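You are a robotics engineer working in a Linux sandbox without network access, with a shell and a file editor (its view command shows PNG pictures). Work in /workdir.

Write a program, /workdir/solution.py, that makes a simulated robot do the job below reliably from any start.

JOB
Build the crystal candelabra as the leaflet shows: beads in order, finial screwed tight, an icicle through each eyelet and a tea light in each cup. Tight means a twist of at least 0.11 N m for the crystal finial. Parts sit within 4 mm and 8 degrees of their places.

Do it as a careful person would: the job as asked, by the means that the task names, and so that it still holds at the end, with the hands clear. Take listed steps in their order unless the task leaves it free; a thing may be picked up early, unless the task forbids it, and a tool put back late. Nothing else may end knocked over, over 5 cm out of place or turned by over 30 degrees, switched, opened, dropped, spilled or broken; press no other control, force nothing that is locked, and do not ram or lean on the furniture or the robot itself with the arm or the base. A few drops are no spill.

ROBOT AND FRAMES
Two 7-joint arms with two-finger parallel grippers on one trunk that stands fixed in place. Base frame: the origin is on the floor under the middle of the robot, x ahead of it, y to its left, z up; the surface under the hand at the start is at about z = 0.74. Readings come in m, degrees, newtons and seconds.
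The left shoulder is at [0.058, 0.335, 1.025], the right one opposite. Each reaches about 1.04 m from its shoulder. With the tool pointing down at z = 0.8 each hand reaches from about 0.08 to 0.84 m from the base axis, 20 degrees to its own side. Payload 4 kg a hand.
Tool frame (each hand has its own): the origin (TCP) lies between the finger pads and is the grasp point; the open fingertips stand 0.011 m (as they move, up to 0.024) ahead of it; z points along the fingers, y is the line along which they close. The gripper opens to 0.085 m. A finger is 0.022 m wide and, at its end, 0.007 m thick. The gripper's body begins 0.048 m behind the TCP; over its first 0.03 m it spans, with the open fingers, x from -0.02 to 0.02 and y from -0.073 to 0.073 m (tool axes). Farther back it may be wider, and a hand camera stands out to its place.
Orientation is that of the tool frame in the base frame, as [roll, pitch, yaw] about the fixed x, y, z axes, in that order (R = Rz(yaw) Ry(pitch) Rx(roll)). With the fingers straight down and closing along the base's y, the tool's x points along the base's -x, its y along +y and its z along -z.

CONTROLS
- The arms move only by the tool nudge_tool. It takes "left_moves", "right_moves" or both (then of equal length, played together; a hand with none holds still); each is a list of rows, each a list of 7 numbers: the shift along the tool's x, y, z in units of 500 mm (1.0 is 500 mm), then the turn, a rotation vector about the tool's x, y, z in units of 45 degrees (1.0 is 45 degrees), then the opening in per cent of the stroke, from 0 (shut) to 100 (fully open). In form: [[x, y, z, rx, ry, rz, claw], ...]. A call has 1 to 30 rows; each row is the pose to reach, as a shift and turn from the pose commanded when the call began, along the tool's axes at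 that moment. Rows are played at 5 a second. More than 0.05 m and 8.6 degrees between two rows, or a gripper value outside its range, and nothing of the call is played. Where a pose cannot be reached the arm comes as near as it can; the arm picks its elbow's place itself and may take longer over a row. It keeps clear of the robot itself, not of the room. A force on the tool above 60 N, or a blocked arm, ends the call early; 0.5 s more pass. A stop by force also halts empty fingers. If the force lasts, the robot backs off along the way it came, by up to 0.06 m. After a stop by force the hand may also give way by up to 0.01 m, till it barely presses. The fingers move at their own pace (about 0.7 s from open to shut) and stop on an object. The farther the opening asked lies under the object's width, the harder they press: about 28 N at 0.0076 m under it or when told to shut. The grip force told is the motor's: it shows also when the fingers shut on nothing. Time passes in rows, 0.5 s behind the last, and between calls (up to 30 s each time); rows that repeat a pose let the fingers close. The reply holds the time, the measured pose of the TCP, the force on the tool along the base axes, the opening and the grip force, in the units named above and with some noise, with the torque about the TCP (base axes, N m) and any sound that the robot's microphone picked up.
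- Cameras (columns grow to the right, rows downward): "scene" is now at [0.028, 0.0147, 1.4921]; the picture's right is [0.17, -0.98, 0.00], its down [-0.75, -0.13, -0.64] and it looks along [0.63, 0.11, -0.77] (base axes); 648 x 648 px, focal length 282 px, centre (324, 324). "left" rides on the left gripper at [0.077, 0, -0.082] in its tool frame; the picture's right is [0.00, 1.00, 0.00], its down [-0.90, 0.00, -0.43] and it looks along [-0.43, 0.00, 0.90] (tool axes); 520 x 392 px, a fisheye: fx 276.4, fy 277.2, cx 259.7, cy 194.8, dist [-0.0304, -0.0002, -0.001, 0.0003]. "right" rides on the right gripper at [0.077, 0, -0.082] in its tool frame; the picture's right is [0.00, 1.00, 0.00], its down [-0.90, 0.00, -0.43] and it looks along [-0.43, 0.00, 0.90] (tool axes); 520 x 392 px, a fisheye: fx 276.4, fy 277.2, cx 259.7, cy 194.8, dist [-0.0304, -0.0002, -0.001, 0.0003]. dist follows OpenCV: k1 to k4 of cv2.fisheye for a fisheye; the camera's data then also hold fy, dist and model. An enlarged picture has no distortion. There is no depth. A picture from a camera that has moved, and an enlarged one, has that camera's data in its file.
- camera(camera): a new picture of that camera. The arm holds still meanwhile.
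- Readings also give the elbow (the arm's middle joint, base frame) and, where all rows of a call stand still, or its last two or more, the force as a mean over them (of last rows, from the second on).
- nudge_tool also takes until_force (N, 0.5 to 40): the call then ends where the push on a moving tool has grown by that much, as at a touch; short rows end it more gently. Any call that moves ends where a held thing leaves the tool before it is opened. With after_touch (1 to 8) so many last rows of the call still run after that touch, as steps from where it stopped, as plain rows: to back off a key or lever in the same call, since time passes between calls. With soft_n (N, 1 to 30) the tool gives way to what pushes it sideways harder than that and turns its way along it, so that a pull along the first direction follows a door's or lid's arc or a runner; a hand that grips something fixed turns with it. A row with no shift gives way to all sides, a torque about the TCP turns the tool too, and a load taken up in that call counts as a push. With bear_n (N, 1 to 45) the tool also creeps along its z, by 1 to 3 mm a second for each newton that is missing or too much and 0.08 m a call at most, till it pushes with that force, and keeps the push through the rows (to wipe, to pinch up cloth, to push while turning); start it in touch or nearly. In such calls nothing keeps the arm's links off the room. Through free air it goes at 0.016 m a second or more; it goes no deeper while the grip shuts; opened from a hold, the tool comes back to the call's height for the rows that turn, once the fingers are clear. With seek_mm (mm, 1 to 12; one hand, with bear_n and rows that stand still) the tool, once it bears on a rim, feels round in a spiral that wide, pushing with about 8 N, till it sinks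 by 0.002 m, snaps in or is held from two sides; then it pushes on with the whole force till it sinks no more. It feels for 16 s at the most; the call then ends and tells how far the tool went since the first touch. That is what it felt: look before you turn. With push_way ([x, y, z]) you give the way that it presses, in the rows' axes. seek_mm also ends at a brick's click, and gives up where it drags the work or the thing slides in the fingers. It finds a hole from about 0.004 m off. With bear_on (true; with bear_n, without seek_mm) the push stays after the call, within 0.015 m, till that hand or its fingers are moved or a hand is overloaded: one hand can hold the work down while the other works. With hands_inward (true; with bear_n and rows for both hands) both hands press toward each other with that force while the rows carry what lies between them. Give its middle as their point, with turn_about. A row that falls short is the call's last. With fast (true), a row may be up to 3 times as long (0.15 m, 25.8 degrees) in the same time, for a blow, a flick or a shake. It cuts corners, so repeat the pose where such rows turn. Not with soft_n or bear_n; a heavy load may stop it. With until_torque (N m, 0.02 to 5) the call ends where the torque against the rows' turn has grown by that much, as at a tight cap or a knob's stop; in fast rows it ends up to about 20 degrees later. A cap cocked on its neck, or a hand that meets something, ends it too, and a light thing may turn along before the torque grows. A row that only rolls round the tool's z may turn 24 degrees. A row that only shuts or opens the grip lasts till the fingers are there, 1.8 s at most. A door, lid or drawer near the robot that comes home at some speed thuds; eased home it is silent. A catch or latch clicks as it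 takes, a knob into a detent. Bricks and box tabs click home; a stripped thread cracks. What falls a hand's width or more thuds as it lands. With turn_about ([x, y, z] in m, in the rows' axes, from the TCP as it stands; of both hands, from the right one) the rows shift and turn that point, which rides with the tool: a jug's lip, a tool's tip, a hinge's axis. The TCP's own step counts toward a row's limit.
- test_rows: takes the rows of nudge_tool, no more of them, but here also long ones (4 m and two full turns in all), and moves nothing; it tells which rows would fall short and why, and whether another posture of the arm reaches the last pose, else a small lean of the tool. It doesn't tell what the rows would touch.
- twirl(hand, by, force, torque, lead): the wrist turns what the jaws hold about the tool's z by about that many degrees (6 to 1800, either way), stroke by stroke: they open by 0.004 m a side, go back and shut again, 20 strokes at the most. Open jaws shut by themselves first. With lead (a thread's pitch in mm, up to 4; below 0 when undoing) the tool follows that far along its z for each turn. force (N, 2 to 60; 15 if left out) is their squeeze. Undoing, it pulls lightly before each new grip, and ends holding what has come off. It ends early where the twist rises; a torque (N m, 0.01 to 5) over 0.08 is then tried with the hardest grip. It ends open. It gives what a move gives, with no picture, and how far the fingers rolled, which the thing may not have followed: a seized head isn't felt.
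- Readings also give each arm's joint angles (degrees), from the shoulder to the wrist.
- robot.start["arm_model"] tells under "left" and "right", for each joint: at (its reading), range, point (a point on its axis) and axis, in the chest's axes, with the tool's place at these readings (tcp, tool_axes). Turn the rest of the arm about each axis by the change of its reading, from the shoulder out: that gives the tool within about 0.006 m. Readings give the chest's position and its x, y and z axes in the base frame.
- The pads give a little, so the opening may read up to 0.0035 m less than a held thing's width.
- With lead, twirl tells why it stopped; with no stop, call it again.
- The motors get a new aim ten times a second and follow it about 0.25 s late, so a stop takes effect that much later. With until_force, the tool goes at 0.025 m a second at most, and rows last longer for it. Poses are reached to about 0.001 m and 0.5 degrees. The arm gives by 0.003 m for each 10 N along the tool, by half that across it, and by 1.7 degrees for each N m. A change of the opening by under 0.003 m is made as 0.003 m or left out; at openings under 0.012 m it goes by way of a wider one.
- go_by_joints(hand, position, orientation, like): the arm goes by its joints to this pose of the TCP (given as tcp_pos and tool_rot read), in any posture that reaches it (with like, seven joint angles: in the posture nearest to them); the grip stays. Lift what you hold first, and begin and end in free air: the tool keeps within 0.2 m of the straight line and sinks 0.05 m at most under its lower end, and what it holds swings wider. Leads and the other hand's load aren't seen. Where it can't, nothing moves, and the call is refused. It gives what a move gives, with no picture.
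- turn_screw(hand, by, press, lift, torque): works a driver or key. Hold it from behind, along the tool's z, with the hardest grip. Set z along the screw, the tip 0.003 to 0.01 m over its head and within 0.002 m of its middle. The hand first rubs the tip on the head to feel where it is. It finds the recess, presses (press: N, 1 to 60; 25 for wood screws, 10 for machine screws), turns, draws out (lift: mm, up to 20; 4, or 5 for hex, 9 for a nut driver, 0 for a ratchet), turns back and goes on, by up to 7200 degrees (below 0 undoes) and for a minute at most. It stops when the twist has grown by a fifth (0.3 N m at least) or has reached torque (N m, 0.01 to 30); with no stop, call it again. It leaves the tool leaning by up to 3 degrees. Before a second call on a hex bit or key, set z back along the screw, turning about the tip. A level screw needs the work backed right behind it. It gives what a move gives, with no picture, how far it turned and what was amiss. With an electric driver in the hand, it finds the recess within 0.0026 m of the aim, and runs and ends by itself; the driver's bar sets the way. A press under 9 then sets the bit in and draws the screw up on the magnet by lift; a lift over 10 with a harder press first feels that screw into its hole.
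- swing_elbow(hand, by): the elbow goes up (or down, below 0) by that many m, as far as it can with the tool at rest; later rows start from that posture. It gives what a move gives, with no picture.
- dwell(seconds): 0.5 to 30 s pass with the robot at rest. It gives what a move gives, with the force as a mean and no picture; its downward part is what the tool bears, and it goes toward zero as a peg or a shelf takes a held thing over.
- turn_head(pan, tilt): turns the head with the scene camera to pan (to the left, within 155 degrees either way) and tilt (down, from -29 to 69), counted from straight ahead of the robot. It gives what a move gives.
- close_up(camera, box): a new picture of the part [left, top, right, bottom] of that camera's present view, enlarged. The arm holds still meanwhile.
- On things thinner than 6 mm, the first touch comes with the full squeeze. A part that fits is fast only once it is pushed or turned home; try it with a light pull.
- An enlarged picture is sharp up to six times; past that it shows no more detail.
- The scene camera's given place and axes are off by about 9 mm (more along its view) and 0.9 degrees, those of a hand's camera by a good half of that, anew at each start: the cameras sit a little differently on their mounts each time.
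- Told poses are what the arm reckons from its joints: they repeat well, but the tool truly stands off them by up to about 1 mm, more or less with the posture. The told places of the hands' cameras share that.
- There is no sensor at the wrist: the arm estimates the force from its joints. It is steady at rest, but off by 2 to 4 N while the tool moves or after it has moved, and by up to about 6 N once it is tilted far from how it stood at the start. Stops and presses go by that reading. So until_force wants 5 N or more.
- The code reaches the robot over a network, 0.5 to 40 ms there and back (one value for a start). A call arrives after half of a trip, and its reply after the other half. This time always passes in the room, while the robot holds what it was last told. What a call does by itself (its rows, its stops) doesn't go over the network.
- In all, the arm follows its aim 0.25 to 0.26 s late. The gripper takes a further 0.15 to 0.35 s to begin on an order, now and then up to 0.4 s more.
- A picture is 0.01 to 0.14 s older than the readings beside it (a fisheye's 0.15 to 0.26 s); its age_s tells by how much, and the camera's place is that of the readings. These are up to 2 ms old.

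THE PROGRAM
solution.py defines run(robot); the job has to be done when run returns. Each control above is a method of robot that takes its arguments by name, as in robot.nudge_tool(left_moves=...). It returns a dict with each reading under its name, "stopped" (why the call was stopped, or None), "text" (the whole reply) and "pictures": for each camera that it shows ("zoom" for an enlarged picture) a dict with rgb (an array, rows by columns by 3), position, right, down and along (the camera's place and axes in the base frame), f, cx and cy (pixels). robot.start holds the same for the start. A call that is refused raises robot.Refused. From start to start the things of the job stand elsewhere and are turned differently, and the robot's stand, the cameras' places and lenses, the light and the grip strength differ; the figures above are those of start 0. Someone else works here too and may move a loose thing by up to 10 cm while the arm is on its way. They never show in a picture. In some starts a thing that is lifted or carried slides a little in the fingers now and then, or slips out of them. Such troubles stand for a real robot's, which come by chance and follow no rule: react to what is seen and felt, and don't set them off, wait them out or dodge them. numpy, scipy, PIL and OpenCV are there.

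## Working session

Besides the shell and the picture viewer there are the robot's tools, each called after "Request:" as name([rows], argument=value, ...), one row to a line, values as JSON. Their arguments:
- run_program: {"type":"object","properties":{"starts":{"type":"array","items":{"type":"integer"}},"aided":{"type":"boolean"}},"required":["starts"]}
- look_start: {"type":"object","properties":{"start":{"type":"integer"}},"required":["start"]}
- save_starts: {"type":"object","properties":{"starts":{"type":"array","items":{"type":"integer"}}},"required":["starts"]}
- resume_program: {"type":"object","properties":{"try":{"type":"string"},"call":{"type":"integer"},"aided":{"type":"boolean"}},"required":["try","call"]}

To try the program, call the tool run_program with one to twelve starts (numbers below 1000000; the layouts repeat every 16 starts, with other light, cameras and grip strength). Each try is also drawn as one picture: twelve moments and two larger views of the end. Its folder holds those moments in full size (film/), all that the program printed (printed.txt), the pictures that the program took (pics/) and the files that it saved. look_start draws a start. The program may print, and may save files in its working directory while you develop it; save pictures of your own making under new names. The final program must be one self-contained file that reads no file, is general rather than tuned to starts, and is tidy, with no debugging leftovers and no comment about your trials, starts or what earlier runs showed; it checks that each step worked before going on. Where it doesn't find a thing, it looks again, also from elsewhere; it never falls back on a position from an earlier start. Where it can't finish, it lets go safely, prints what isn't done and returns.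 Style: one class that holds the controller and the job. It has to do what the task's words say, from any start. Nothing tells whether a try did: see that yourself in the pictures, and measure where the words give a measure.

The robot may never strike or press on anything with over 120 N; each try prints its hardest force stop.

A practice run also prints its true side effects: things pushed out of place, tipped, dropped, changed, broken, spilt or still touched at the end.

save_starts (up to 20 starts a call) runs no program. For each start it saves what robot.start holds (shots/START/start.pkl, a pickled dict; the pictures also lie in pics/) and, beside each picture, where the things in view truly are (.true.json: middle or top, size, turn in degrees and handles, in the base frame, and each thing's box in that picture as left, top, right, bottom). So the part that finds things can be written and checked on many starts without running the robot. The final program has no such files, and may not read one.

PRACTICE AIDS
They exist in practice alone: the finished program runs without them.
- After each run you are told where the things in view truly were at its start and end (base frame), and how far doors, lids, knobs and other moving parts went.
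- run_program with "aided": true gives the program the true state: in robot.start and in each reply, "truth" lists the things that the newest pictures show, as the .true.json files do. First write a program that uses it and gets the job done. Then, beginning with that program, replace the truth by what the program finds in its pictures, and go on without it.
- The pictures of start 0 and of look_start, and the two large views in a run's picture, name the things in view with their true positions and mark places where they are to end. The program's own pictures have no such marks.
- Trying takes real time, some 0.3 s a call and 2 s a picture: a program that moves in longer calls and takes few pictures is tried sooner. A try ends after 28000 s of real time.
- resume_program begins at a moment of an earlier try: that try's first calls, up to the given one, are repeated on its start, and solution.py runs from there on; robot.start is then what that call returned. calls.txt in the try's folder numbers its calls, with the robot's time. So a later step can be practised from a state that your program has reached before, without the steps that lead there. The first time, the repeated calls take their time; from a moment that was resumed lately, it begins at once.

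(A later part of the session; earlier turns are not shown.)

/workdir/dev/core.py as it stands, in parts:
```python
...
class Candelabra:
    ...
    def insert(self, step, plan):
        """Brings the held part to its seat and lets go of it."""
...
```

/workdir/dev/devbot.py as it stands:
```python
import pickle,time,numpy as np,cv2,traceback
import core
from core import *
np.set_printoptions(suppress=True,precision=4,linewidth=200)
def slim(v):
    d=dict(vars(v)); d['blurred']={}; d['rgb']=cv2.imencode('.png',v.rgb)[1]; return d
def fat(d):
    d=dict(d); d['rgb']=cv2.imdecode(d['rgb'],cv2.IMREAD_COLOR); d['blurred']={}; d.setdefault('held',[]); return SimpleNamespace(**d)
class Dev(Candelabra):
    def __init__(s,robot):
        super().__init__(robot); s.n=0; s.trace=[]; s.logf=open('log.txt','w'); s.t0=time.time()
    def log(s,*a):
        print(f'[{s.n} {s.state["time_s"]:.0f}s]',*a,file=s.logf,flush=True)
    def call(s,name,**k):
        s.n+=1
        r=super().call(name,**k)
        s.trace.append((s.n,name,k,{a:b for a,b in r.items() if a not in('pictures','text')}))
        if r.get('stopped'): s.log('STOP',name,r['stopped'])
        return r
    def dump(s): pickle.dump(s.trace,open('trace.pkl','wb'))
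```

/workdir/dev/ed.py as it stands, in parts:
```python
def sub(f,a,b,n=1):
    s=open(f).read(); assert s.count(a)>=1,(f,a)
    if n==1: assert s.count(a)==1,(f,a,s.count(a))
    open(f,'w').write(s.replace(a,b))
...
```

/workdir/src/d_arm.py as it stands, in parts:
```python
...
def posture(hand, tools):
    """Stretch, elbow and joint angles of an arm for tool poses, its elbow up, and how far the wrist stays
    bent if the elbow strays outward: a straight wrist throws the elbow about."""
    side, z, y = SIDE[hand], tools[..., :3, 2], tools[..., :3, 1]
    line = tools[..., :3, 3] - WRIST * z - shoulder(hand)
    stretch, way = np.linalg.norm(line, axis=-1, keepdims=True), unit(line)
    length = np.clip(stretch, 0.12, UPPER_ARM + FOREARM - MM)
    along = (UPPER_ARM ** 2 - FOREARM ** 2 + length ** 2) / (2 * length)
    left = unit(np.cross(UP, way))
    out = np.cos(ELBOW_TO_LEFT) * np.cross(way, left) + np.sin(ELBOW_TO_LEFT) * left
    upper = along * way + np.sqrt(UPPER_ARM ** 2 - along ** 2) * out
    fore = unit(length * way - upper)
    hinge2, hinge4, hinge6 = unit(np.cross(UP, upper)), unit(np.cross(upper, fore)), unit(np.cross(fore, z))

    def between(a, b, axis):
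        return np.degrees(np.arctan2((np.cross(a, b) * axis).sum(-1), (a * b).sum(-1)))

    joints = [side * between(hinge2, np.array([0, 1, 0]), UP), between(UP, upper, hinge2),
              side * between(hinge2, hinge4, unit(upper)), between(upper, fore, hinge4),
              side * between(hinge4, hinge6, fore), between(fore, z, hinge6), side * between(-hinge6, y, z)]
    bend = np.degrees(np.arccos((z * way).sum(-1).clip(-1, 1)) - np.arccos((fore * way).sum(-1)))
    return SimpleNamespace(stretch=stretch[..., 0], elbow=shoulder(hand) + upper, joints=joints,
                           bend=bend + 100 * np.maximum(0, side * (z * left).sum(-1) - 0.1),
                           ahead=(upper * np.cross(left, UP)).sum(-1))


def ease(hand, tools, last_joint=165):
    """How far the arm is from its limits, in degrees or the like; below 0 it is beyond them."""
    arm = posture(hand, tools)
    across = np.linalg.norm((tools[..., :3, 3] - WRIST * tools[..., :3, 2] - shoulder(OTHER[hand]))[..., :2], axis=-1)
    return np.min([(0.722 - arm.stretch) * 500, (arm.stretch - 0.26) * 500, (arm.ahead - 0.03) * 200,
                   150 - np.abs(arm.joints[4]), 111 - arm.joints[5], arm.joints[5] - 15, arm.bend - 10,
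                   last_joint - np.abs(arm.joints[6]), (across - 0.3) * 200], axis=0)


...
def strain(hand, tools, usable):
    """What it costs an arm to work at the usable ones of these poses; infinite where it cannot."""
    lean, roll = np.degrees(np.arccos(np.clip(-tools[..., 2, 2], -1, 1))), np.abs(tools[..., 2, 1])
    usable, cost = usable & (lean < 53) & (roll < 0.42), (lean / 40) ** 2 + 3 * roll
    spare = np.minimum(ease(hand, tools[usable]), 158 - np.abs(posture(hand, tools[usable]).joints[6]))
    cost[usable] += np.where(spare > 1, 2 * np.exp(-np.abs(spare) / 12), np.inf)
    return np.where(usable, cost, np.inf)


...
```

```bash
cd /workdir && sed -n 1,270p src/f_job.py
```

```text
    # ---- planning

    def effort(self, hand, tools, kind, floor):
        """The strain of tool poses, more where they failed before, infinite under a floor or the other hand's berth."""
        lowest = (tools[..., 2, :3] @ box_corners(padded_hand(girth(kind))[:2]).T).min(-1) + tools[..., 2, 3]
        aside = SIDE[hand] * tools[..., 1, 3] + min(0.52, abs(self.berth(OTHER[hand])[1]))
        wrist = aside - SIDE[hand] * 0.4 * tools[..., 1, 2]
        again = sum(np.linalg.norm((tools - T) * [1, 1, 1, 15], axis=(-2, -1)) < 0.7 for T in self.tried)
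        return strain(hand, tools, (lowest > floor + MM) & (aside > 0.23) & (wrist > 0.18)) + again

    def clear(self, path, width, cloud):
        return all(self.room(T, padded_hand(width), cloud, 2 * MM) > MM for T in path)

    def passes(self, hand, T, rise, width, opening, cloud):
        """Whether the open hand gets to a grip and away again."""
        lifted, back = way_out(hand, T, rise)
        return (self.clear([T], width, cloud) and self.clear([T, back], width + opening, cloud)
                and self.clear(glide(T, lifted, 0.012) + glide(lifted, back, 0.015), width + opening, cloud)
                and ease(hand, np.array([lifted, back])).min() > 0)

    def plan(self, item, goals, entry=0.0, hands=SIDE, things=None, gape=GAPE):
        """The cheapest hand, grip and tool poses that take a part to one of the goals, or None."""
        kind, width, rise = item.kind, girth(item.kind), rise_of(item)
        others = without(self.things() if things is None else things, item)
        tilt = abs(wrap(tilt_of(item), 180 if kind in EITHER_END else 360))
        options = [grip for grip in grips(kind) if abs(abs(grip.pitch) - tilt) < 55 and (tilt > 30 or not grip.short)
                   and (kind != "finial" or not entry or grip.pitch == 0 and abs(grip.T[0, 3]) < MM)]
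        if not (options and len(goals)):
            return None
        entry = SPIKE if hangs(thing(kind, goals[0])) else entry
        ends = [item.T, upturned(item)] if kind in EITHER_END else [item.T]
        starts = np.concatenate([spins(kind, T, 15 if gape == GAPE else 4) for T in ends])
        frames = np.array([grip.T for grip in options])[:, None]
        drops = [entry and max(grip.short, entry - grip.free) for grip in options]
        picks, places = starts @ frames, goals @ frames
        places[..., 2, 3] += np.array(drops)[:, None]
        own = np.array([grip.cost + (drop / 0.035) ** 2 + (entry and grip.pitch > 30)
                        for grip, drop in zip(options, drops)])
        movable = cloud_of([other for other in others if other.kind in BANDS and not among(other, self.parts())])
        floor = floor_under(cloud_of([item])[1:], self.mat).min()
        best = SimpleNamespace(cost=np.inf)
        for hand in hands:
            cloud = self.obstacles(hand, others)
            turning = np.linalg.norm(picks[..., :3, :3] - self.tool(hand)[:3, :3], axis=(-2, -1))
            pick_costs = self.effort(hand, picks, kind, floor) + turning * (0.6 if len(hands) == 1 else 0.05)
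            reluctance = 0.3 * (hand in self.parked) + 0.7 * self.failures[hand]
            place_costs = self.effort(hand, places, kind, MAT_TOP) + reluctance
            bounds, tried = own + pick_costs.min(1) + place_costs.min(1), Counter()

            def crowding(T):
                return 1.5 * (1 - gap_to(T, padded_hand(width + gape), movable, 7 * MM) / (7 * MM))

            def at_pick(T):
                if not self.passes(hand, T, rise, width, gape, cloud):
                    return np.inf
                part = shape(kind).cloud
                box, carried = np.array([[part.min(0), part.max(0)]]), way_out(hand, T, rise)[1] @ inverse(T) @ item.T
                return crowding(T) if gap_to(carried, box, cloud, 3 * MM) > 2 * MM else np.inf

            def at_place(T):
                above = shifted(T, UP * max(0.02, entry - drops[i] + 0.012))
                fits = (self.passes(hand, T, 0.02, width, RELEASE, cloud) and ease(hand, above) > 0
                        and self.clear(glide(T, above, 0.015), width, cloud))
                return crowding(T) if fits else np.inf

            for i in np.argsort(bounds):
                if bounds[i] >= best.cost - 0.1:
                    break
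                tried[options[i].pitch, options[i].lift] += 1
                if tried[options[i].pitch, options[i].lift] > 2:
                    continue
                pick, cost = cheapest(picks[i], own[i] + pick_costs[i], at_pick, best.cost - place_costs[i].min())
                if pick is not None:
                    twist = np.abs(posture(hand, places[i]).joints[6] - posture(hand, pick).joints[6]) / 400
                    place, cost = cheapest(places[i], cost + place_costs[i] + twist, at_place, best.cost)
                    if place is not None:
                        best = SimpleNamespace(cost=cost, hand=hand, grip=options[i], gape=gape, pick=pick, place=place,
                                               drop=drops[i])
        return best if best.cost < np.inf else None

    def final_plan(self, item, others):
        """A plan that takes a part to its place, among others and what will be built by then."""
        parts = dict(self.built)
        for step in self.steps_left():
            seat = parts[step.host].T @ step.T
            if step.kind == item.kind:
                return self.plan(item, spins(item.kind, seat), step.entry, things=[*parts.values(), *others])
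            parts[step.number] = thing(step.kind, seat)
        return None

    def free_spots(self, item):
        """Roomy places on the mat, the best first, that the hand on the side of a part or of its rack can reach."""
        grid = apply(self.mat, list(product(np.arange(-0.135, 0.136, 0.015), np.arange(-0.345, 0.346, 0.015), [0])))
        home = self.icicle_rack() if item.kind == "icicle" else item
        hand = "left" if apply(inverse(self.mat), middle(home))[1] > 0.05 else "right"
        reach = np.array([[pose(spot + UP * 0.1, tool_turn(azimuth)) for azimuth in (0, 180)] for spot in grid])
        gap = cKDTree(cloud_of(without(self.things(), item))[:, :2]).query(grid[:, :2])[0] - shape(item.kind).radius
        worth = np.minimum(gap, 0.05) - 0.03 * np.linalg.norm((grid - middle(home))[:, :2], axis=1)
        usable = (gap > 0.008) & (self.effort(hand, reach, item.kind, MAT_TOP).min(1) < 1.5)
        usable &= (np.linalg.norm((grid - middle(item))[:, :2], axis=1) > 0.05) | (tilt_of(item) > 7)
        while usable.any():
            spot = grid[usable][np.argmax(worth[usable])]
            usable &= np.linalg.norm(grid - spot, axis=1) > 0.05
            yield spot

    def icicle_rack(self):
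        return next(item for item in self.scenery if item.kind == "icicle rack")

    def standing(self, item):
        """Goals that stand a part up where it can be taken to its place: on the mat, or an icicle in its rack."""
        others = without(self.scenery + self.loose, item)
        if item.kind == "icicle":
            holes = [hole for hole in holes_of(self.icicle_rack()) if not overlaps(hole, self.loose, 5 * MM)]
            return np.array([T for hole in holes for T in spins("icicle", hole.T)])
        plans = ((spot, self.final_plan(thing(item.kind, pose(spot)), others)) for spot in self.free_spots(item))
        spots = (spot for spot, plan in plans if plan is not None and plan.cost < AWKWARD)
        return np.array([T for spot in islice(spots, 4) for T in spins(item.kind, pose(spot))])

    def lying(self, item, tilt, further):
        """Goals that lay a part on the mat at a tilt, from where it can be taken to further goals or to its place."""
        others, goals = without(self.scenery + self.loose, item), []
        for spot in islice(self.free_spots(item), 10):
            for yaw in range(0, 360, 45):
                laid = thing(item.kind, shifted(template(item.kind, tilt, yaw)[0], spot))
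                plan = (self.plan(laid, further, things=others + self.parts()) if len(further)
                        else self.final_plan(laid, others))
                if plan is not None and plan.cost < AWKWARD:
                    goals += list(spins(item.kind, laid.T)[::12])
            if len(goals) > 16:
                break
        return np.array(goals)

    # ---- handling

    def measure(self, item, views):
        """Where a loose part is seen to be, close to where it was."""
        others = around_of(item, self.things())
        seen = fit(item, views, others, 3 * MM, stiffness=UPRIGHT if hangs(item) else leeway(5 * MM, 10))
        if item.kind in ROUND:
            seen = find_axis(seen, views, others, 9)
        elif not hangs(item) and item.kind != "crown":
            seen = find_lean(seen, views, others)
        if seen.score < 0.28:
            self.refuted.append(item)
            raise Trouble(f"the {item.kind} is not where it was")
        return stood_up(seen) if tilt_of(seen) < 7 and item.kind != "crown" else seen

    def take(self, item, goals, entry, plan):
        """Picks a part up for one of the goals; gives the final plan, or None if a close look spoils it."""
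        hand, kind, rise = plan.hand, item.kind, rise_of(item)
        self.park(OTHER[hand])
        self.failures[hand] += 1
        self.tried.append(plan.pick)
        self.opening[hand] = girth(kind) + plan.gape
        views = self.look_twice(hand, way_out(hand, plan.pick, rise)[1], middle(item), shape(kind).radius,
                                around_of(item, self.things()))
        self.tried.pop()
        seen = self.measure(item, views)
        item.T = settled(seen, self.mat).T
        plan = self.plan(item, goals, entry, [hand], gape=plan.gape)
        if plan is None:
            return None
        self.tried += [plan.pick, plan.place]
        lifted, back = way_out(hand, plan.pick, rise)
        self.travel(hand, back)
        self.move(hand, shifted(plan.pick, UP * 0.02) if rise > 0.02 else lifted, until_force=9)
        again = fit(seen, [self.look(hand, middle(item), shape(kind).radius + 0.012)], around_of(item, self.things()),
                    stiffness=leeway([3 * MM, 3 * MM, 0.1 * MM], [0.1, 0.1, 3]))
        slip = (middle(again) - middle(seen)) * [1, 1, 0]
        if again.count > 20 and again.score < 0.25 or np.linalg.norm(slip) > 4 * MM:
            raise Trouble(f"the {kind} is not where it was")
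        self.move(hand, shifted(plan.pick, slip), 0.004, until_force=9)
        self.set_opening(hand, girth(kind) - SQUEEZE)
        if not -3.5 * MM < self.width(hand) - girth(kind) < 3.5 * MM:
            raise Trouble(f"the {kind} is not between the fingers")
        if (plan.pick @ inverse(plan.grip.T))[:3, 2] @ again.T[:3, 2] < 0:
            again.T = upturned(again)
        self.lift(hand, item, centred(kind, inverse(self.tool(hand)) @ again.T), girth(kind))
        return plan

    def lift(self, hand, item, grip, width):
        """Takes up the part that the fingers have shut on."""
        self.loose = without(self.loose, item)
        self.held = SimpleNamespace(kind=item.kind, hand=hand, grip=grip, width=width, source=self.tool(hand),
                                    rise=rise_of(item))
        lifted, back = way_out(hand, self.tool(hand), self.held.rise)
        self.play(hand, glide(self.tool(hand), lifted, 0.01) + glide(lifted, back, 0.02))

    def check_grip(self):
        """Measures how the held part sits in the fingers."""
        hand, T = self.held.hand, self.tool(self.held.hand)
        item, = self.in_hand(T)
        views = [self.look(hand, middle(item), shape(item.kind).radius + 0.012)]
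        seen = fit(item, views, stiffness=leeway(MM, [1, 4, 1], T[:3, :3]))
        slid = fit(item, views, (), 4 * MM, stiffness=leeway([4 * MM, MM, 5 * MM], [1, 15, 1], T[:3, :3]))
        if slid.score > seen.score + 0.065 + 3 / (1 + seen.count):
            seen = slid
        if seen.score < 0.28:
            raise Trouble(f"the {item.kind} is not seen in the fingers")
        self.held.grip = inverse(T) @ (find_tip(seen, views[0], T[:3, 1]) if item.kind == "icicle" else seen).T

    def aim(self, seat):
        """The tool pose that puts the held part at a seat with the least turn."""
        hand, kind = self.held.hand, self.held.kind
        part = self.tool(hand) @ self.held.grip
        R = squared(seat, part)[:3, :3] if kind == "crown" else swing(part[:3, 2], seat[:3, 2]) @ part[:3, :3]
        goal = pose(seat[:3, 3], R) @ inverse(self.held.grip)
        if self.room(goal, hand_boxes(girth(kind)), self.obstacles(hand), MM) < -2.5 * MM:
            raise Trouble(f"the {kind} has slid too far in the fingers")
        return goal

    def line_up(self, seat, height):
        """Brings the held part, as it truly sits in the fingers, over a seat; gives the tool pose at the seat."""
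        for _ in range(3):
            self.travel(self.held.hand, shifted(self.aim(seat), UP * height))
            self.check_grip()
            goal = self.aim(seat)
            if self.is_at(self.held.hand, shifted(goal, UP * height), 3 * MM, 5):
                return goal
        raise Trouble(f"the {self.held.kind} does not keep still in the fingers")

    def lower(self, goal, start):
        """Lowers the held part from a height over its goal, slowly at both ends; gives the height that is left."""
        hand = self.held.hand
        heights = [start]
        while heights[-1] > -MM:
            heights.append(heights[-1] - (1.5 if heights[-1] > start - 0.012 or heights[-1] < 0.008 else 4.5) * MM)
        for part in (heights[:2] + heights[1:2], heights[2:]):
            if self.play(hand, [shifted(goal, UP * max(height, -MM)) for height in part], until_force=6):
                break
        return self.tool(hand)[2, 3] - goal[2, 3]

    def let_go(self):
        """Opens the fingers a little and draws the hand back; gives the part that it held."""
        hand = self.held.hand
        item, = self.in_hand(self.tool(hand))
        self.held = None
        self.set_opening(hand, max(girth(item.kind), self.width(hand) - 2 * MM) + RELEASE)
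        self.withdraw(hand)
        return item

    def come_over(self, hand, T):
        lifted, back = way_out(hand, T)
        self.travel(hand, back)
        self.move(hand, lifted, until_force=9)

    def withdraw(self, hand):
        lifted, back = way_out(hand, self.tool(hand))
        self.play(hand, glide(self.tool(hand), lifted, 0.007) + glide(lifted, back, 0.02))

    def set_down(self, plan):
        """Puts the held part on the mat or in its rack."""
        hand, seat = self.held.hand, plan.place @ inverse(plan.grip.T)
        rise = rise_of(thing(self.held.kind, seat)) - plan.drop
        self.travel(hand, way_out(hand, plan.place, rise)[1])
        if self.lower(self.line_up(seat, rise), rise - 4 * MM) > SEATED:
            raise Trouble(f"the spot for the {self.held.kind} is not free")
        self.loose.append(settled(self.let_go(), self.mat, plan.drop + SEATED))
        del self.tried[-2:]
        self.failures[hand] -= 1

    def move_to(self, item, goals):
        """Moves a part to one of some goals, if need be with the fingers barely open."""
        for gape in (GAPE, NARROW):
            plan = self.plan(item, goals, gape=gape)
            if plan := plan and self.take(item, goals, 0.0, plan):
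                self.set_down(plan)
                return True
        return False
```

```bash
cd /workdir && sed -n 270,520p src/f_job.py
```

```text
        return False

    def shift(self, item):
        """Moves a part to a free spot, as near to upright as can be; tells whether it could be moved at all."""
        goals, tilt = self.standing(item), round(tilt_of(item))
        if self.move_to(item, goals):
            return True
        for stage in [stage for stage in STAGES.get(item.kind, ()) if stage < tilt - 15] + [tilt] * (tilt > 40):
            goals = self.lying(item, stage, goals)
            if self.move_to(item, goals):
                if stage != tilt:
                    self.recover()
                return True
        return False

    def rough_plan(self, item):
        """The cheapest way to get the fingers round a part and bring it to a free spot as it lies, or None."""
        (picks, widths), spots = rough_grips(item), list(islice(self.free_spots(item), 4))
        foot = np.r_[middle(item)[:2], cloud_of([item])[1:, 2].min()]
        moves = np.array([pose(spot, about_z(yaw)) @ pose(-foot) for spot in spots for yaw in range(0, 360, 30)])
        best = SimpleNamespace(cost=np.inf)
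        for hand in SIDE if spots else ():
            cloud = self.obstacles(hand, without(self.things(), item))
            costs = self.effort(hand, picks, item.kind, TABLE_TOP) + widths / 0.03
            i, cost = cheapest(range(len(picks)), costs, lambda i: cost_unless(
                self.passes(hand, picks[i], 0.02, widths[i], RELEASE, cloud)), best.cost)
            if i is not None:
                costs = cost + self.effort(hand, moves @ picks[i], item.kind, MAT_TOP) + np.linspace(0, 1, len(moves))
                place, cost = cheapest(moves @ picks[i], costs, lambda T: cost_unless(
                    self.passes(hand, T, 0.02, widths[i], GAPE, cloud)), best.cost)
                if place is not None:
                    best = SimpleNamespace(cost=cost, hand=hand, pick=picks[i], place=place, width=widths[i])
        return best if best.cost < np.inf else None

    def pull_out(self, item):
        """Takes a part in any way that the fingers fit round it, lays it down in the open and looks how it lies."""
        plan = None if hangs(item) else self.rough_plan(item)
        if plan is None:
            return False
        hand = plan.hand
        self.park(OTHER[hand])
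        self.tried.append(plan.pick)
        self.opening[hand] = plan.width + RELEASE
        self.come_over(hand, plan.pick)
        self.move(hand, plan.pick, 0.004, until_force=9)
        self.set_opening(hand, min(plan.width, girth(item.kind)) - 2 * SQUEEZE)
        self.lift(hand, item, inverse(self.tool(hand)) @ item.T, self.opening[hand] + 6 * MM)
        self.come_over(hand, plan.place)
        self.lower(plan.place, 0.016)
        self.loose.append(self.let_go())
        self.recover()
        return True

    def make_way(self, item):
        """Moves a part that cannot be taken as it is needed, or else what lies next to it."""
        def shift_beside(gap):
            beside = around_of(item, self.loose, gap)
            return any(map(self.shift, sorted(beside, key=lambda other: np.linalg.norm(middle(other) - middle(item)))))

        if not (self.shift(item) or shift_beside(0.03) or self.pull_out(item) or shift_beside(0.06)):
            self.refuted.append(item)
            raise Trouble(f"the {item.kind} cannot be reached", PATIENCE / 4)

    def fetch(self, step):
        """Picks up a part for a step."""
        goals = spins(step.kind, self.built[step.host].T @ step.T)
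        for attempt in range(6):
            parts = [item for item in self.loose if item.kind == step.kind]
            if not parts:
                raise Trouble(f"no {step.kind} was found", PATIENCE / 2)
            plans = [(item, self.plan(item, goals, step.entry)) for item in parts]
            plans = sorted((pair for pair in plans if pair[1]), key=lambda pair: pair[1].cost)
            if not plans:
                self.make_way(parts[0])
            elif attempt or plans[0][1].cost < AWKWARD or not self.shift(plans[0][0]):
                if plan := self.take(plans[0][0], goals, step.entry, plans[0][1]):
                    return plan
        raise Trouble(f"no {step.kind} could be picked up", PATIENCE / 4)

    def find_seat(self, step, T):
        """Looks from near T at the place where the held part goes in."""
        host = self.built[step.host]
        mouth, radius = apply(host.T @ step.T, UP * step.entry), 0.022 if step.kind == "light" else 0.009
        others = without(self.parts(), host)
        views = self.look_twice(self.held.hand, T, mouth, radius, others)
        for view in views:
            view.held = self.in_hand(view.hands[list(SIDE).index(self.held.hand)][0])
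        seen = find_detail(host, views, others, (mouth, radius + 0.02))
        if seen.score < 0.3:
            raise Trouble(f"the place of the {step.kind} is not where it was")
        self.follow(step.host, seen.T)
        return seen.T @ step.T

    def insert(self, step, plan):
        """Brings the held part to its seat and lets go of it."""
        hand, start = plan.hand, step.entry - plan.drop + 5 * MM
        above = shifted(plan.place, UP * (start + 7 * MM))
        self.offer(step, hand, way_out(hand, plan.place)[1])
        for aside in (0, 0, 1.5 * MM, -1.5 * MM):
            seat = shifted(self.find_seat(step, above), UP * plan.drop + unit(np.cross(above[:3, 1], UP)) * aside)
            goal = self.line_up(seat, start)
            if self.lower(goal, start) < (THREAD + 2.5 * MM if step.number == FINIAL else SEATED):
                self.let_go()
                return
            above = shifted(goal, UP * (start + 7 * MM))
            self.play(hand, glide(self.tool(hand), above, 0.01))
        raise Trouble(f"the {step.kind} does not go in")

    def offer(self, step, hand, T):
        """Notes from where, beside its host, a hand can look at a step's place."""
        self.offered[step.number] = (hand, shifted(T, -self.built[step.host].T[:3, 3]))

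    def confirm(self, step):
        """Looks whether a step's part sits in its place, and counts it to the candelabra only if it does."""
        (hand, T), host = self.offered[step.number], self.built[step.host].T
        self.park(OTHER[hand])
        due = self.built[step.number] = thing(step.kind, host @ step.T)
        if step.number == FINIAL and not self.tight:
            due.T = shifted(due.T, UP * max(0.0, THREAD - LEAD * self.screwed / 360))
        others = without(self.parts(), due)
        try:
            views = self.look_twice(hand, shifted(T, host[:3, 3]), middle(due), shape(step.kind).width, others)
        finally:
            del self.built[step.number]
        if seen := in_place(due, views, others):
            self.built[step.number] = stood_up(seen) if step.kind in ("crown", "cup") else due
        return step.number in self.built

    def stroke(self, hand, T, degrees):
        """Grips the finial at T, turns it while bearing on it, and lets go; gives the twist that it put up."""
        self.move(hand, T)
        self.set_opening(hand, girth("finial") - 1.5 * SQUEEZE)
        if abs(self.width(hand) - girth("finial")) > 4 * MM:
            raise Trouble("the finial is not between the fingers")
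        self.roll(hand, degrees, PRESS)
        loaded = self.state[hand + "_torque"][2]
        self.set_opening(hand, girth("finial") + RELEASE)
        self.screwed += degrees
        return loaded - self.state[hand + "_torque"][2]

    def screw_tight(self):
        """Runs the finial down in long strokes and goes on in short ones until its twist is enough again and again."""
        hand, step = self.offered[FINIAL][0], STEPS[FINIAL - 1]
        self.park(OTHER[hand])
        top = apply(self.built[BASE].T @ step.T, UP * (THREAD + BANDS["finial"][3] * MM + fingertip(girth("finial"))))
        options = np.array([pose(top, tool_turn(azimuth)) for azimuth in range(0, 360, 5)])
        first = options[np.argmin(np.abs(posture(hand, options).joints[6]))] @ pose(R=about_z(-67.5))

        def at(rolled):
            return first @ pose((0, 0, min(THREAD, LEAD * self.screwed / 360)), about_z(rolled))

        self.opening[hand] = girth("finial") + GAPE
        self.come_over(hand, at(0))
        self.move(hand, at(0), 0.01, until_force=9)
        rolled, last, stiff = 0, self.screwed + 9 * 360, [False]
        while not self.tight and self.screwed < last:
            early = self.screwed + 135 <= 360 * THREAD / LEAD - 45
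            degrees = 10 if stiff[-1] else 135 if early else 15
            stiff.append(self.stroke(hand, at(rolled), degrees) > TWIST)
            self.tight = sum(stiff[-3:]) >= (3 if early else 2)
            rewind = (rolled + degrees) * (rolled + degrees >= 135)
            self.roll(hand, -rewind, -PRESS)
            rolled += degrees - rewind
        self.withdraw(hand)
        self.offer(step, hand, self.tool(hand))
        views = self.look_twice(hand, self.tool(hand), middle(self.built[CROWN]), shape("crown").width, [])
        self.find_candelabra([self.built[BASE].T @ pose(R=about_z(yaw)) for yaw in range(0, -45, -7)], views)
        if not (self.tight and self.confirm(step)):
            self.tight = False
            raise Trouble("the finial does not come tight")

    def clear_round_base(self):
        """Moves away the parts that could not be taken from under the crown."""
        for item in list(self.loose):
            near = np.linalg.norm(middle(item) - self.built[BASE].T[:3, 3]) < 0.17
            if near and item.kind != "crown" and self.final_plan(item, self.scenery) is None:
                self.shift(item)

    def build(self, step):
        """Fetches a step's part, puts it in and looks whether it is there."""
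        if step.number == CROWN:
            self.clear_round_base()
        self.insert(step, self.fetch(step))
        if step.number == FINIAL:
            self.screwed = 0
        if not self.confirm(step):
            raise Trouble(f"the {step.kind} is not in its place")
        self.tried, self.failures = [], Counter()

    def free_hands(self):
        """Puts back what is still held, and draws the open hands away from whatever they were at."""
        held = self.held
        if held is not None and self.width(held.hand) > held.width - 4 * MM:
            lifted, back = way_out(held.hand, held.source, held.rise)
            if not self.is_at(held.hand, held.source, held.rise, 5):
                self.travel(held.hand, back)
            path = glide(self.tool(held.hand), lifted, 0.01) + glide(lifted, held.source, 0.003)
            self.play(held.hand, path, until_force=6)
            self.loose.append(self.let_go())
        self.held = None
        for hand in SIDE.keys() - self.parked:
            if self.tool(hand)[2, 3] < 1.0:
                self.set_opening(hand, max(self.opening[hand], self.width(hand) + RELEASE))
                self.withdraw(hand)

    def recover(self):
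        """Frees the hands and looks at everything anew, also from elsewhere while parts are missing."""
        self.free_hands()
        for _ in ELSEWHERE:
            self.make_out(*self.scan_all())
            if not self.missing():
                break

    def inspect(self):
        """Looks the finished candelabra over and strikes off the parts that have left their places."""
        self.inspected = True
        views = self.scan_all()[0]
        self.find_candelabra([self.built[BASE].T], views)
        for step in STEPS[FINIAL:]:
            part = self.built[step.number]
            if step.host not in self.built:
                del self.built[step.number]
            elif not in_place(part, best_views(views, part, 4), without(self.parts(), part), 2):
                self.confirm(step)
        if self.steps_left():
            raise Trouble(f"a {self.steps_left()[0].kind} has left its place")

    def run(self):
        setbacks = (Trouble, self.robot.Refused, ValueError, LookupError, cv2.error)
        sure, troubles = False, Counter()
        while (self.steps_left() or not self.inspected) and troubles[len(self.built)] < PATIENCE:
            try:
                if not sure:
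                    self.recover()
                sure = True
                if FINIAL in self.built and not self.tight:
                    self.screw_tight()
                elif self.steps_left():
                    self.build(self.steps_left()[0])
                else:
                    self.inspect()
            except setbacks as trouble:
                print("Looking again:", trouble)
                sure = False
                troubles[len(self.built)] += getattr(trouble, "weight", 2)
        for action in (self.free_hands, lambda: self.park("left"), lambda: self.park("right")):
            with suppress(*setbacks):
                action()
        undone = [step.kind for step in self.steps_left()] + ["tightening the finial"] * (not self.tight)
        print("Not done: " + ", ".join(undone) if undone else "The candelabra is built.")
```

```bash
cd /workdir && cat dev/dry.py dev/dryfin.py dev/dryfall.py dev/ed.py dev/build.sh dev/final.sh
```

```text
# kinematic dry run of the planner on saved worlds
import sys,os; sys.path.insert(0,'/workdir/dev')
from devbot import *
import ik
def nofit(item,*a,**k): return SimpleNamespace(kind=item.kind,T=item.T.copy(),score=1,count=999)
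core.fit=core.find_axis=core.find_lean=core.find_tip=nofit; core.tealness=lambda *a:1
class Refused(Exception): pass
class Dry(Candelabra):
    def __init__(s,n):
        st=pickle.load(open(f'/workdir/shots/{n%16}/start.pkl','rb'))
        super().__init__(SimpleNamespace(start=st,Refused=Refused)); vars(s).update(pickle.load(open(f'/workdir/dev/world{n}.pkl','rb'))); s.built=dict(enumerate(s.built)) if isinstance(s.built,list) else s.built; s.rows=0; s.calls=0; s.looks=0; s.grasp=None
    mingap=1; fixes=0; j6=99
    def call(s,name,**k):
        s.calls+=1
        if name=='nudge_tool':
            h='left' if 'left_moves' in k else 'right'; T0=s.tool(h); j=s.state[h+'_joint angles'][6]; s.rows+=len(k[h+'_moves'])+2.5; prev=np.eye(4)
            for r in k[h+'_moves']:
                P=pose(np.array(r[:3])*.5,turn(np.radians(np.array(r[3:6])*45))); d=inverse(prev)@P; prev=P
                assert np.linalg.norm(d[:3,3])<.05 and np.degrees(np.linalg.norm(turn_vector(d[:3,:3])))<(24 if np.linalg.norm(d[:3,3])<1e-6 and d[2,2]>.99999 else 8.6),'row too long'
                T=T0@P; a=posture(h,T); j+=wrap(a.joints[6]-j)
            s.state[h+'_tcp_pos']=T[:3,3]; s.state[h+'_tool_rot']=Rotation.from_matrix(T[:3,:3]).as_euler('xyz',degrees=True)
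            s.setq(h,ik.sim(h,np.array(s.state[h+'_joint angles'],float),k[h+'_moves'],sub=2)); w=r[6]/100*STROKE
            s.state[h+'_grip_width']=w+SQUEEZE if s.grasp and h==s.grasp[0] and abs(w+SQUEEZE-girth(s.grasp[1]))<1e-4 else w
            s.state[h+"_gripper_force"]=20
        if name=='go_by_joints': s.setq(k['hand'],k['like']); s.fixes+=1
        if name=='swing_elbow':
            h=k['hand']; core.ELBOW_TO_LEFT=np.radians(-8); q=np.array(posture(h,s.tool(h)).joints); core.ELBOW_TO_LEFT=np.radians(8); s.fixes+=100
            if s.wall_gap(ik.fk(h,q)[2])>s.wall_gap(s.state[h+'_elbow']): s.setq(h,q)
        return dict(stopped='x' if name=='twirl' else None,text='')
    def setq(s,h,q):
        G=s.tool(h); q=np.array(q,float)
        for _ in range(4):
            T,J,e=ik.fk(h,q); q+=np.degrees(np.linalg.pinv(J,1e-3)@np.r_[G[:3,3]-T[:3,3],turn_vector(G[:3,:3]@T[:3,:3].T)])
        s.state[h+'_joint angles']=list(q); s.state[h+'_elbow']=e
        s.j6=min(s.j6,q[5] if h=='right' else 99)
        if s.mat is not None: s.mingap=min(s.mingap,s.wall_gap(e))
    def stroke(s,hand,T,deg): s.move(hand,T); s.roll(hand,deg,PRESS); s.screwed+=deg; return s.screwed>2200
    def find_candelabra(s,*a): pass
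    def recover(s):
        it=s.loose[-1]
        if it.kind=='foot' and tilt_of(it)<60: it.T=pose([*middle(it)[:2],MAT_TOP])
    def pull_out(s,it):
        s.grasp=None; s.still_held=lambda:True; r=super().pull_out(it); del s.still_held; s.out+=['PULL']*r; return r
    def look(s,*a): s.looks+=1; return SimpleNamespace(hands=[(s.tool(h),s.width(h)) for h in SIDE])
    def take(s,item,goals,entry,plan):
        s.grasp=(plan.hand,item.kind); t0=tilt_of(item); p=super().take(item,goals,entry,plan)
        lean=lambda T:angle(T[:3,2],-UP)
        s.out.append(f"{'' if entry else '>'}{item.kind}{'' if t0<5 else f'@{t0:.0f}'}:"+('NONE' if p is None else f"{p.hand[0]}{p.grip.pitch}"+(f'({lean(p.pick):.0f},{lean(p.place):.0f})' if p.grip.pitch or t0>5 else '')+(f'd{p.drop*1e3:.0f}' if p.drop else '')+f' {p.cost:.1f}'+(f' {p.pick[:2,3].round(2)}>{p.place[:2,3].round(2)}' if os.environ.get('I') else '')))
        return p
if __name__=='__main__':
  core.print=lambda *a:None
  for n in map(int,sys.argv[1:]):
    c=Dry(n); c.out=[]; t=time.time()
    try:
        c.park('right'); c.park('left')
        for st in STEPS:
            c.build(st)
            if st.number==FINIAL: c.screw_tight()
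    except Trouble as e: c.out.append('TROUBLE '+str(e))
    print(n,f'cpu {time.time()-t:.0f} robot {c.rows/5:.0f}s calls {c.calls} gap {c.mingap:.3f} fixes {c.fixes} j{c.j6:.0f} n{len(c.out)}',' | '.join(c.out),flush=True)
# stress test: the finial (or K=kind@tilt) lying anywhere on the right half
from dry import *
import copy
core.print=lambda *a:None
kind,t=os.environ.get('K','finial@90').split('@'); t=int(t); st=next(s for s in STEPS if s.kind==kind)
for n in map(int,sys.argv[1:]):
    c=Dry(n); c.out=[]; rng=np.random.default_rng(n); c.park('right'); c.park('left'); res=[]
    for s in STEPS[:st.number-1]:
        c.loose=without(c.loose,next(i for i in c.loose if i.kind==s.kind)); c.built[s.number]=thing(s.kind,c.built[s.host].T@s.T)
    for _ in range(int(os.environ.get('N',8))):
        d=copy.copy(c)
        for k in('state','built','loose','parked','opening','offered','tried','failures','refuted'): setattr(d,k,copy.deepcopy(getattr(c,k)))
        d.out=[]; d.loose=[i for i in d.loose if i.kind!=kind]; d.mingap=1; d.fixes=0
        while True:
            p=apply(d.mat,[rng.uniform(-.2,.17),rng.uniform(-.4,0),0]); p[2]=floor_under(p,d.mat); it=thing(kind,shifted(template(kind,t,int(rng.uniform(0,360)))[0],p))
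            if cKDTree(cloud_of(d.things())).query(cloud_of([it])[1:])[0].min()>.015 and not overlaps(it,d.things(),.003) and np.linalg.norm(p-d.built[0].T[:3,3])>.16: break
        d.loose.append(it)
        if os.environ.get('I') and str(_) not in os.environ['I'].split(','): continue
        try: d.build(st); r=''
        except Trouble as e: r='FAIL '+str(e)[-17:]+' '; os.environ.get('I') and print(d.out,[f.name for f in traceback.extract_tb(e.__traceback__)]); pickle.dump(vars(d)|dict(robot=None),open('/tmp/d.pkl','wb'))
        res.append(f'{r}{len(d.out)} g{d.mingap*1e3:.0f} f{d.fixes} j{d.j6:.0f}')
    print(n,' | '.join(res),flush=True)
# dry run of single steps with the part fallen in odd ways: python dev/dryfall.py world...
from dry import *
import copy
from off import plot
core.print=lambda *a:None
CASES=[('foot',128),('foot',180),('bead',90),('spacer',90),('ball',45),('ball',90),('icicle',86),('icicle',86),('icicle',-86),('cup',67),('cup',90),('cup',180),('light',90),('light',135)]
if os.environ.get('K'): CASES=[c for c in CASES if c[0] in os.environ['K']]
for n in map(int,sys.argv[1:]):
    c=Dry(n); c.out=[]; rng=np.random.default_rng(n); c.park('right'); c.park('left'); done=set(); res=[]
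    for st in STEPS:
        if st.kind not in done:
            done.add(st.kind)
            for kind,t in CASES:
                if kind!=st.kind: continue
                d=copy.copy(c)
                for k in('state','built','loose','parked','opening','offered','tried','failures','refuted'): setattr(d,k,copy.deepcopy(getattr(c,k)))
                d.out=[]; mine=[i for i in d.loose if i.kind==kind]; it=mine[0]; d.loose=[i for i in d.loose if i.kind!=kind]
                for _ in range(200):
                    if t<0:
                        rack=[r for r in d.scenery if r.kind=='icicle rack'][0]; it.T=shifted(template(kind,-t,int(rng.uniform(0,360)))[0],apply(rack.T,[rng.uniform(-.05,.05),0,.056])); break
                    p=(apply(d.built[st.host].T,st.T[:3,3]) if os.environ.get('SEAT') else middle(mine[-1]))*[1,1,0]+[*rng.normal(0,.04,2),0]; on=np.abs(apply(inverse(d.built[0].T),p)[:2]).max()<.05; p[2]=floor_under(p,d.mat)+.0125*on; T=shifted(template(kind,t,int(rng.uniform(0,360)))[0],p)
                    if cKDTree(cloud_of(d.things())).query(cloud_of([thing(kind,shifted(T,UP*.004*on))])[1:])[0].min()>.003 and (on or not overlaps(thing(kind,T),d.things(),.003)): it=thing(kind,T); break
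                d.loose.append(it); t0=time.time()
                im=plot(d,kind); im=im[150:520,140:1040]
                try: d.build(st); r='ok'
                except Trouble as e: r='FAIL '+str(e)[-14:]; cv2.putText(im,f'{n} {kind}@{t}',(5,20),0,.7,(0,0,255),2); cv2.imwrite(f'/tmp/fail_{n}_{len(res)}.png',im)
                res.append(f'{kind}@{t} {r} {len(d.out)}'+'P'*d.out.count('PULL')+(f' t{time.time()-t0:.0f}' if time.time()-t0>15 else '')+(' '+str(d.out) if os.environ.get('V') else ''))
        c.build(st)
        if st.number==FINIAL: c.screw_tight()
    print(n,' | '.join(res),flush=True)
def sub(f,a,b,n=1):
    s=open(f).read(); assert s.count(a)>=1,(f,a)
    if n==1: assert s.count(a)==1,(f,a,s.count(a))
    open(f,'w').write(s.replace(a,b))
def between(f,a,b,new):
    s=open(f).read(); i=s.index(a); j=s.index(b,i) if b else len(s); open(f,'w').write(s[:i]+new+s[j:])
A,B,C,W,D,E_,F=['src/'+x+'.py' for x in('a_geometry','b_shapes','c_vision','c_wsearch','d_arm','e_control','f_job')]
#!/bin/bash
cd /workdir; cat src/*.py > dev/core.py
#!/bin/bash
cd /workdir; bash dev/build.sh; { cat dev/core.py; printf '\n\ndef run(robot):\n    Candelabra(robot).run()\n'; } > solution.py
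```

```bash
cd /workdir && cp -r src /tmp/src_bendhard && python - <<'E'
import sys; sys.path.insert(0,'dev')
from ed import *
sub(D,"""111 - arm.joints[5], arm.joints[5] - 15, arm.bend - 10,
                   last_joint - np.abs(arm.joints[6]), (across - 0.3) * 200], axis=0)""","""111 - arm.joints[5], arm.joints[5] - 15,
                   last_joint - np.abs(arm.joints[6]), (across - 0.3) * 200], axis=0)""")
sub(D,"""    spare = np.minimum(ease(hand, tools[usable]), 158 - np.abs(posture(hand, tools[usable]).joints[6]))
    cost[usable] += np.where(spare > 1, 2 * np.exp(-np.abs(spare) / 12), np.inf)
""","""    arm = posture(hand, tools[usable])
    spare = np.minimum(ease(hand, tools[usable]), 158 - np.abs(arm.joints[6]))
    cost[usable] += np.where(spare > 1, 2 * np.exp(-np.abs(spare) / 12), np.inf) + np.clip(2 - arm.bend / 10, 0, 2)
""")
sub(D,"bend=bend + 100 * np.maximum(0, side * (z * left).sum(-1) - 0.1),","bend=bend + 60 * np.maximum(0, side * (z * left).sum(-1) - 0.2),")
E
bash dev/build.sh
(time python dev/dry.py 0 1 2 3 4 5 6 7 > /tmp/dryA.txt) 2>&1 | grep real & (python dev/dry.py 8 9 10 11 12 13 14 15 > /tmp/dryB.txt); wait
cat /tmp/dryA.txt /tmp/dryB.txt | python -c "
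import sys,re
for l in sys.stdin:
    h=l.split(' foot')[0][:70]; print(h, [x for x in l.strip().split(' | ') if '>' in x or 'finial' in x or 'PULL' in x or 'TROUBLE' in x or 'NONE' in x])"
```

```text
real	5m11.144s
0 cpu 40 robot 932s calls 476 gap 0.084 fixes 8 j41 n23 ['>spacer:l12(12,12) 4.2', '>finial@89:r90(1,1) 3.0', '>finial@89:r45(44,45) 4.0', 'finial:r0 1.6']
1 cpu 39 robot 897s calls 450 gap 0.202 fixes 7 j23 n21 ['>finial@91:r-45(49,45) 8.5', 'finial:r0 1.0']
2 cpu 40 robot 873s calls 449 gap 0.146 fixes 7 j39 n21 ['>finial@89:r-45(44,45) 4.6', 'finial:r0 1.1']
3 cpu 40 robot 953s calls 492 gap 0.076 fixes 209 j6 n24 >foot:r0 2.1  ['3 cpu 40 robot 953s calls 492 gap 0.076 fixes 209 j6 n24 >foot:r0 2.1', '>finial@92:r-90(2,2) 2.1', '>finial@92:r-45(47,45) 6.0', 'finial:r0 2.0', '>light@19:l-24(5,24) 2.5']
4 cpu 42 robot 943s calls 480 gap 0.105 fixes 8 j36 n23 >foot:r24(24,2 ['4 cpu 42 robot 943s calls 480 gap 0.105 fixes 8 j36 n23 >foot:r24(24,24) 3.8', '>finial@87:r75(12,12) 2.3', '>finial@87:r-45(42,45) 4.8', 'finial:r0 1.3']
5 cpu 34 robot 876s calls 443 gap 0.140 fixes 5 j35 n21 ['>finial@87:r45(42,45) 5.6', 'finial:r0 2.0']
6 cpu 36 robot 863s calls 442 gap 0.089 fixes 104 j38 n21 ['>finial@88:r-45(45,45) 7.8', 'finial:r0 1.1']
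7 cpu 40 robot 878s calls 453 gap 0.097 fixes 4 j30 n22 ['>finial@89:r-105(16,16) 2.4', '>finial@89:r45(44,45) 6.7', 'finial:r0 0.9']
8 cpu 39 robot 946s calls 475 gap 0.111 fixes 8 j30 n23 ['>bead@87:r45(44,45) 7.2', '>finial@88:r-75(13,13) 2.3', '>finial@88:r45(43,45) 4.0', 'finial:r0 2.0']
9 cpu 36 robot 884s calls 456 gap 0.088 fixes 4 j36 n22 >foot:r12(12,1 ['9 cpu 36 robot 884s calls 456 gap 0.088 fixes 4 j36 n22 >foot:r12(12,12) 2.9', '>finial@88:r45(43,45) 4.3', 'finial:r0 0.9']
10 cpu 47 robot 920s calls 469 gap 0.080 fixes 9 j-16 n25 ['>finial@89:r90(1,1) 2.4', '>finial@89:r45(44,45) 7.4', 'finial:l0 1.8', 'light:NONE', 'light:NONE', 'light:NONE']
11 cpu 45 robot 926s calls 463 gap 0.098 fixes 6 j24 n22 ['>finial@92:r45(47,45) 5.2', 'finial:r0 1.0', '>cup@67:r-60(15,11) 3.2']
12 cpu 34 robot 872s calls 446 gap 0.096 fixes 7 j43 n21 ['>finial@87:r45(44,45) 7.6', 'finial:r0 1.1']
13 cpu 38 robot 881s calls 455 gap 0.108 fixes 5 j19 n22 ['>finial@92:r75(17,17) 2.2', '>finial@92:r45(49,45) 7.3', 'finial:r0 1.1']
14 cpu 40 robot 904s calls 461 gap 0.134 fixes 7 j35 n22 ['>finial@89:r75(14,14) 2.3', '>finial@89:r-45(44,45) 4.2', 'finial:r0 0.9']
15 cpu 38 robot 938s calls 476 gap 0.111 fixes 6 j33 n23 ['>finial@89:r90(1,1) 2.2', '>finial@89:r-90(1,1) 2.2', '>finial@89:r-45(46,45) 6.3', 'finial:r0 0.9']
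```

```bash
cd /workdir && grep '^10 ' /tmp/dryB.txt; grep '^3 ' /tmp/dryA.txt; cat dev/ik.py | head -40; ls -d runs/* | tail -3; ls
```

```text
10 cpu 47 robot 920s calls 469 gap 0.080 fixes 9 j-16 n25 foot:r-45(45,45) 5.7 | bead:r24(24,24)d10 2.9 | spacer:l0d52 3.5 | ball:r12(12,12)d31 2.3 | spacer:l0d4 1.7 | crown:l0 1.2 | bead:r12(12,12) 1.7 | >finial@89:r90(1,1) 2.4 | >finial@89:r45(44,45) 7.4 | finial:l0 1.8 | icicle:l0 0.9 | icicle:l0 1.0 | icicle:l0 1.4 | icicle:l0 1.0 | cup:l0 1.5 | cup:r24(24,24) 2.1 | cup:r0 1.3 | cup:r12(12,12) 1.7 | light@18:l-24(6,24) 4.1 | light@25:l-36(11,36) 4.2 | light@22:l-36(14,36) 4.3 | light:NONE | light:NONE | light:NONE | light:l-45(45,45) 5.8
3 cpu 40 robot 953s calls 492 gap 0.076 fixes 209 j6 n24 >foot:r0 2.1 | foot:l-36(36,36)d50 7.0 | bead:l24(24,24)d10 2.7 | spacer:r0d52 4.0 | ball:r12(12,12)d31 2.1 | spacer:l12(12,12)d1 2.4 | crown:l0 1.6 | bead:r-12(12,12) 1.6 | >finial@92:r-90(2,2) 2.1 | >finial@92:r-45(47,45) 6.0 | finial:r0 2.0 | icicle:l12(12,12) 1.9 | icicle:l0 0.9 | icicle:r12(12,12) 2.3 | icicle:r24(24,24) 3.2 | cup:r12(12,12) 2.0 | cup:r-12(12,12) 1.9 | cup:r0 1.3 | cup@49:r-36(13,36) 2.4 | light:r12(12,12) 3.2 | light:l0 2.2 | light@18:l-24(6,24) 3.4 | >light@19:l-24(5,24) 2.5 | light:r12(12,12) 2.6
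import sys,glob; sys.path.insert(0,'/workdir/dev')
from devbot import *
MODEL=pickle.load(open('/workdir/shots/2010/start.pkl','rb'))['arm_model']
def fk(h,q):
    m=MODEL[h]; T=pose([0,0,1.025]); P=[];A=[]
    for p,a,d in zip(m['point'],m['axis'],np.radians(np.subtract(q,m['at']))):
        P.append(apply(T,p)); A.append(T[:3,:3]@unit(a)); T=T@turned(np.eye(4),turn(unit(a)*d),np.array(p))
    T=T@pose(m['tcp'],Rotation.from_matrix(np.array(m['tool_axes']).T).as_matrix()); P=np.array(P);A=np.array(A)
    return T,np.c_[np.cross(A,T[:3,3]-P),A].T,P[3]
def cases(pat,h='right'):
    out=[]
    for f in sorted(glob.glob(f'/workdir/runs/{pat}/trace.pkl')):
        q=None
        for n,name,k,r in pickle.load(open(f,'rb')):
            if name=='nudge_tool' and h+'_moves' in k and q is not None and not r['stopped']:
                if np.abs(np.subtract(q,r[h+'_joint angles'])).max()>15: out.append((f.split('/')[-2],n,np.array(q),k[h+'_moves'],np.array(r[h+'_joint angles'])))
            q=r.get(h+'_joint angles',q)
    return out
def sim(h,q,rows,W=np.ones(7),sub=4,lam=1e-3,rot=1.,it=3):
    T0=fk(h,q)[0]; prev=np.zeros(6); q=q.copy(); S=np.array([1,1,1,rot,rot,rot])
    for r in rows:
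        r=np.array(r[:6])
        for s in np.arange(1,sub+1)/sub:
            x=prev+(r-prev)*s; G=T0@pose(x[:3]*.5,turn(np.radians(x[3:]*45)))
            for _ in range(it):
                T,J,_=fk(h,q); e=np.r_[G[:3,3]-T[:3,3],cv2.Rodrigues(G[:3,:3]@T[:3,:3].T)[0][:,0]]*S; J=J*S[:,None]
                if np.abs(e).max()<2e-4: break
                q=q+np.degrees(W*(J.T@np.linalg.solve(J*W@J.T+lam**2*np.eye(6),e)))
        prev=r
    return q
if __name__=='__main__':
    C=cases('028_start2010'); print(len(C)); E=[]
    for run,n,q,rows,q1 in C:
        p=sim('right',q,rows); E.append((np.linalg.norm(fk('right',p)[2]-fk('right',q1)[2]),n,len(rows),q.round(),q1.round(),p.round()))
    e=np.array([x[0] for x in E]); print(np.percentile(e,[25,50,75,90,95,99]).round(3))
    for x in sorted(E,key=lambda x:-x[0])[:12]: print(f'{x[0]:.3f}',*x[1:])
runs/028_start2011
runs/028_start2013
runs/028_start68
all_scene.png
dev
m.jpg
m2.jpg
o1.txt
o2.txt
pics
runs
shots
solution.py
src
start0
```

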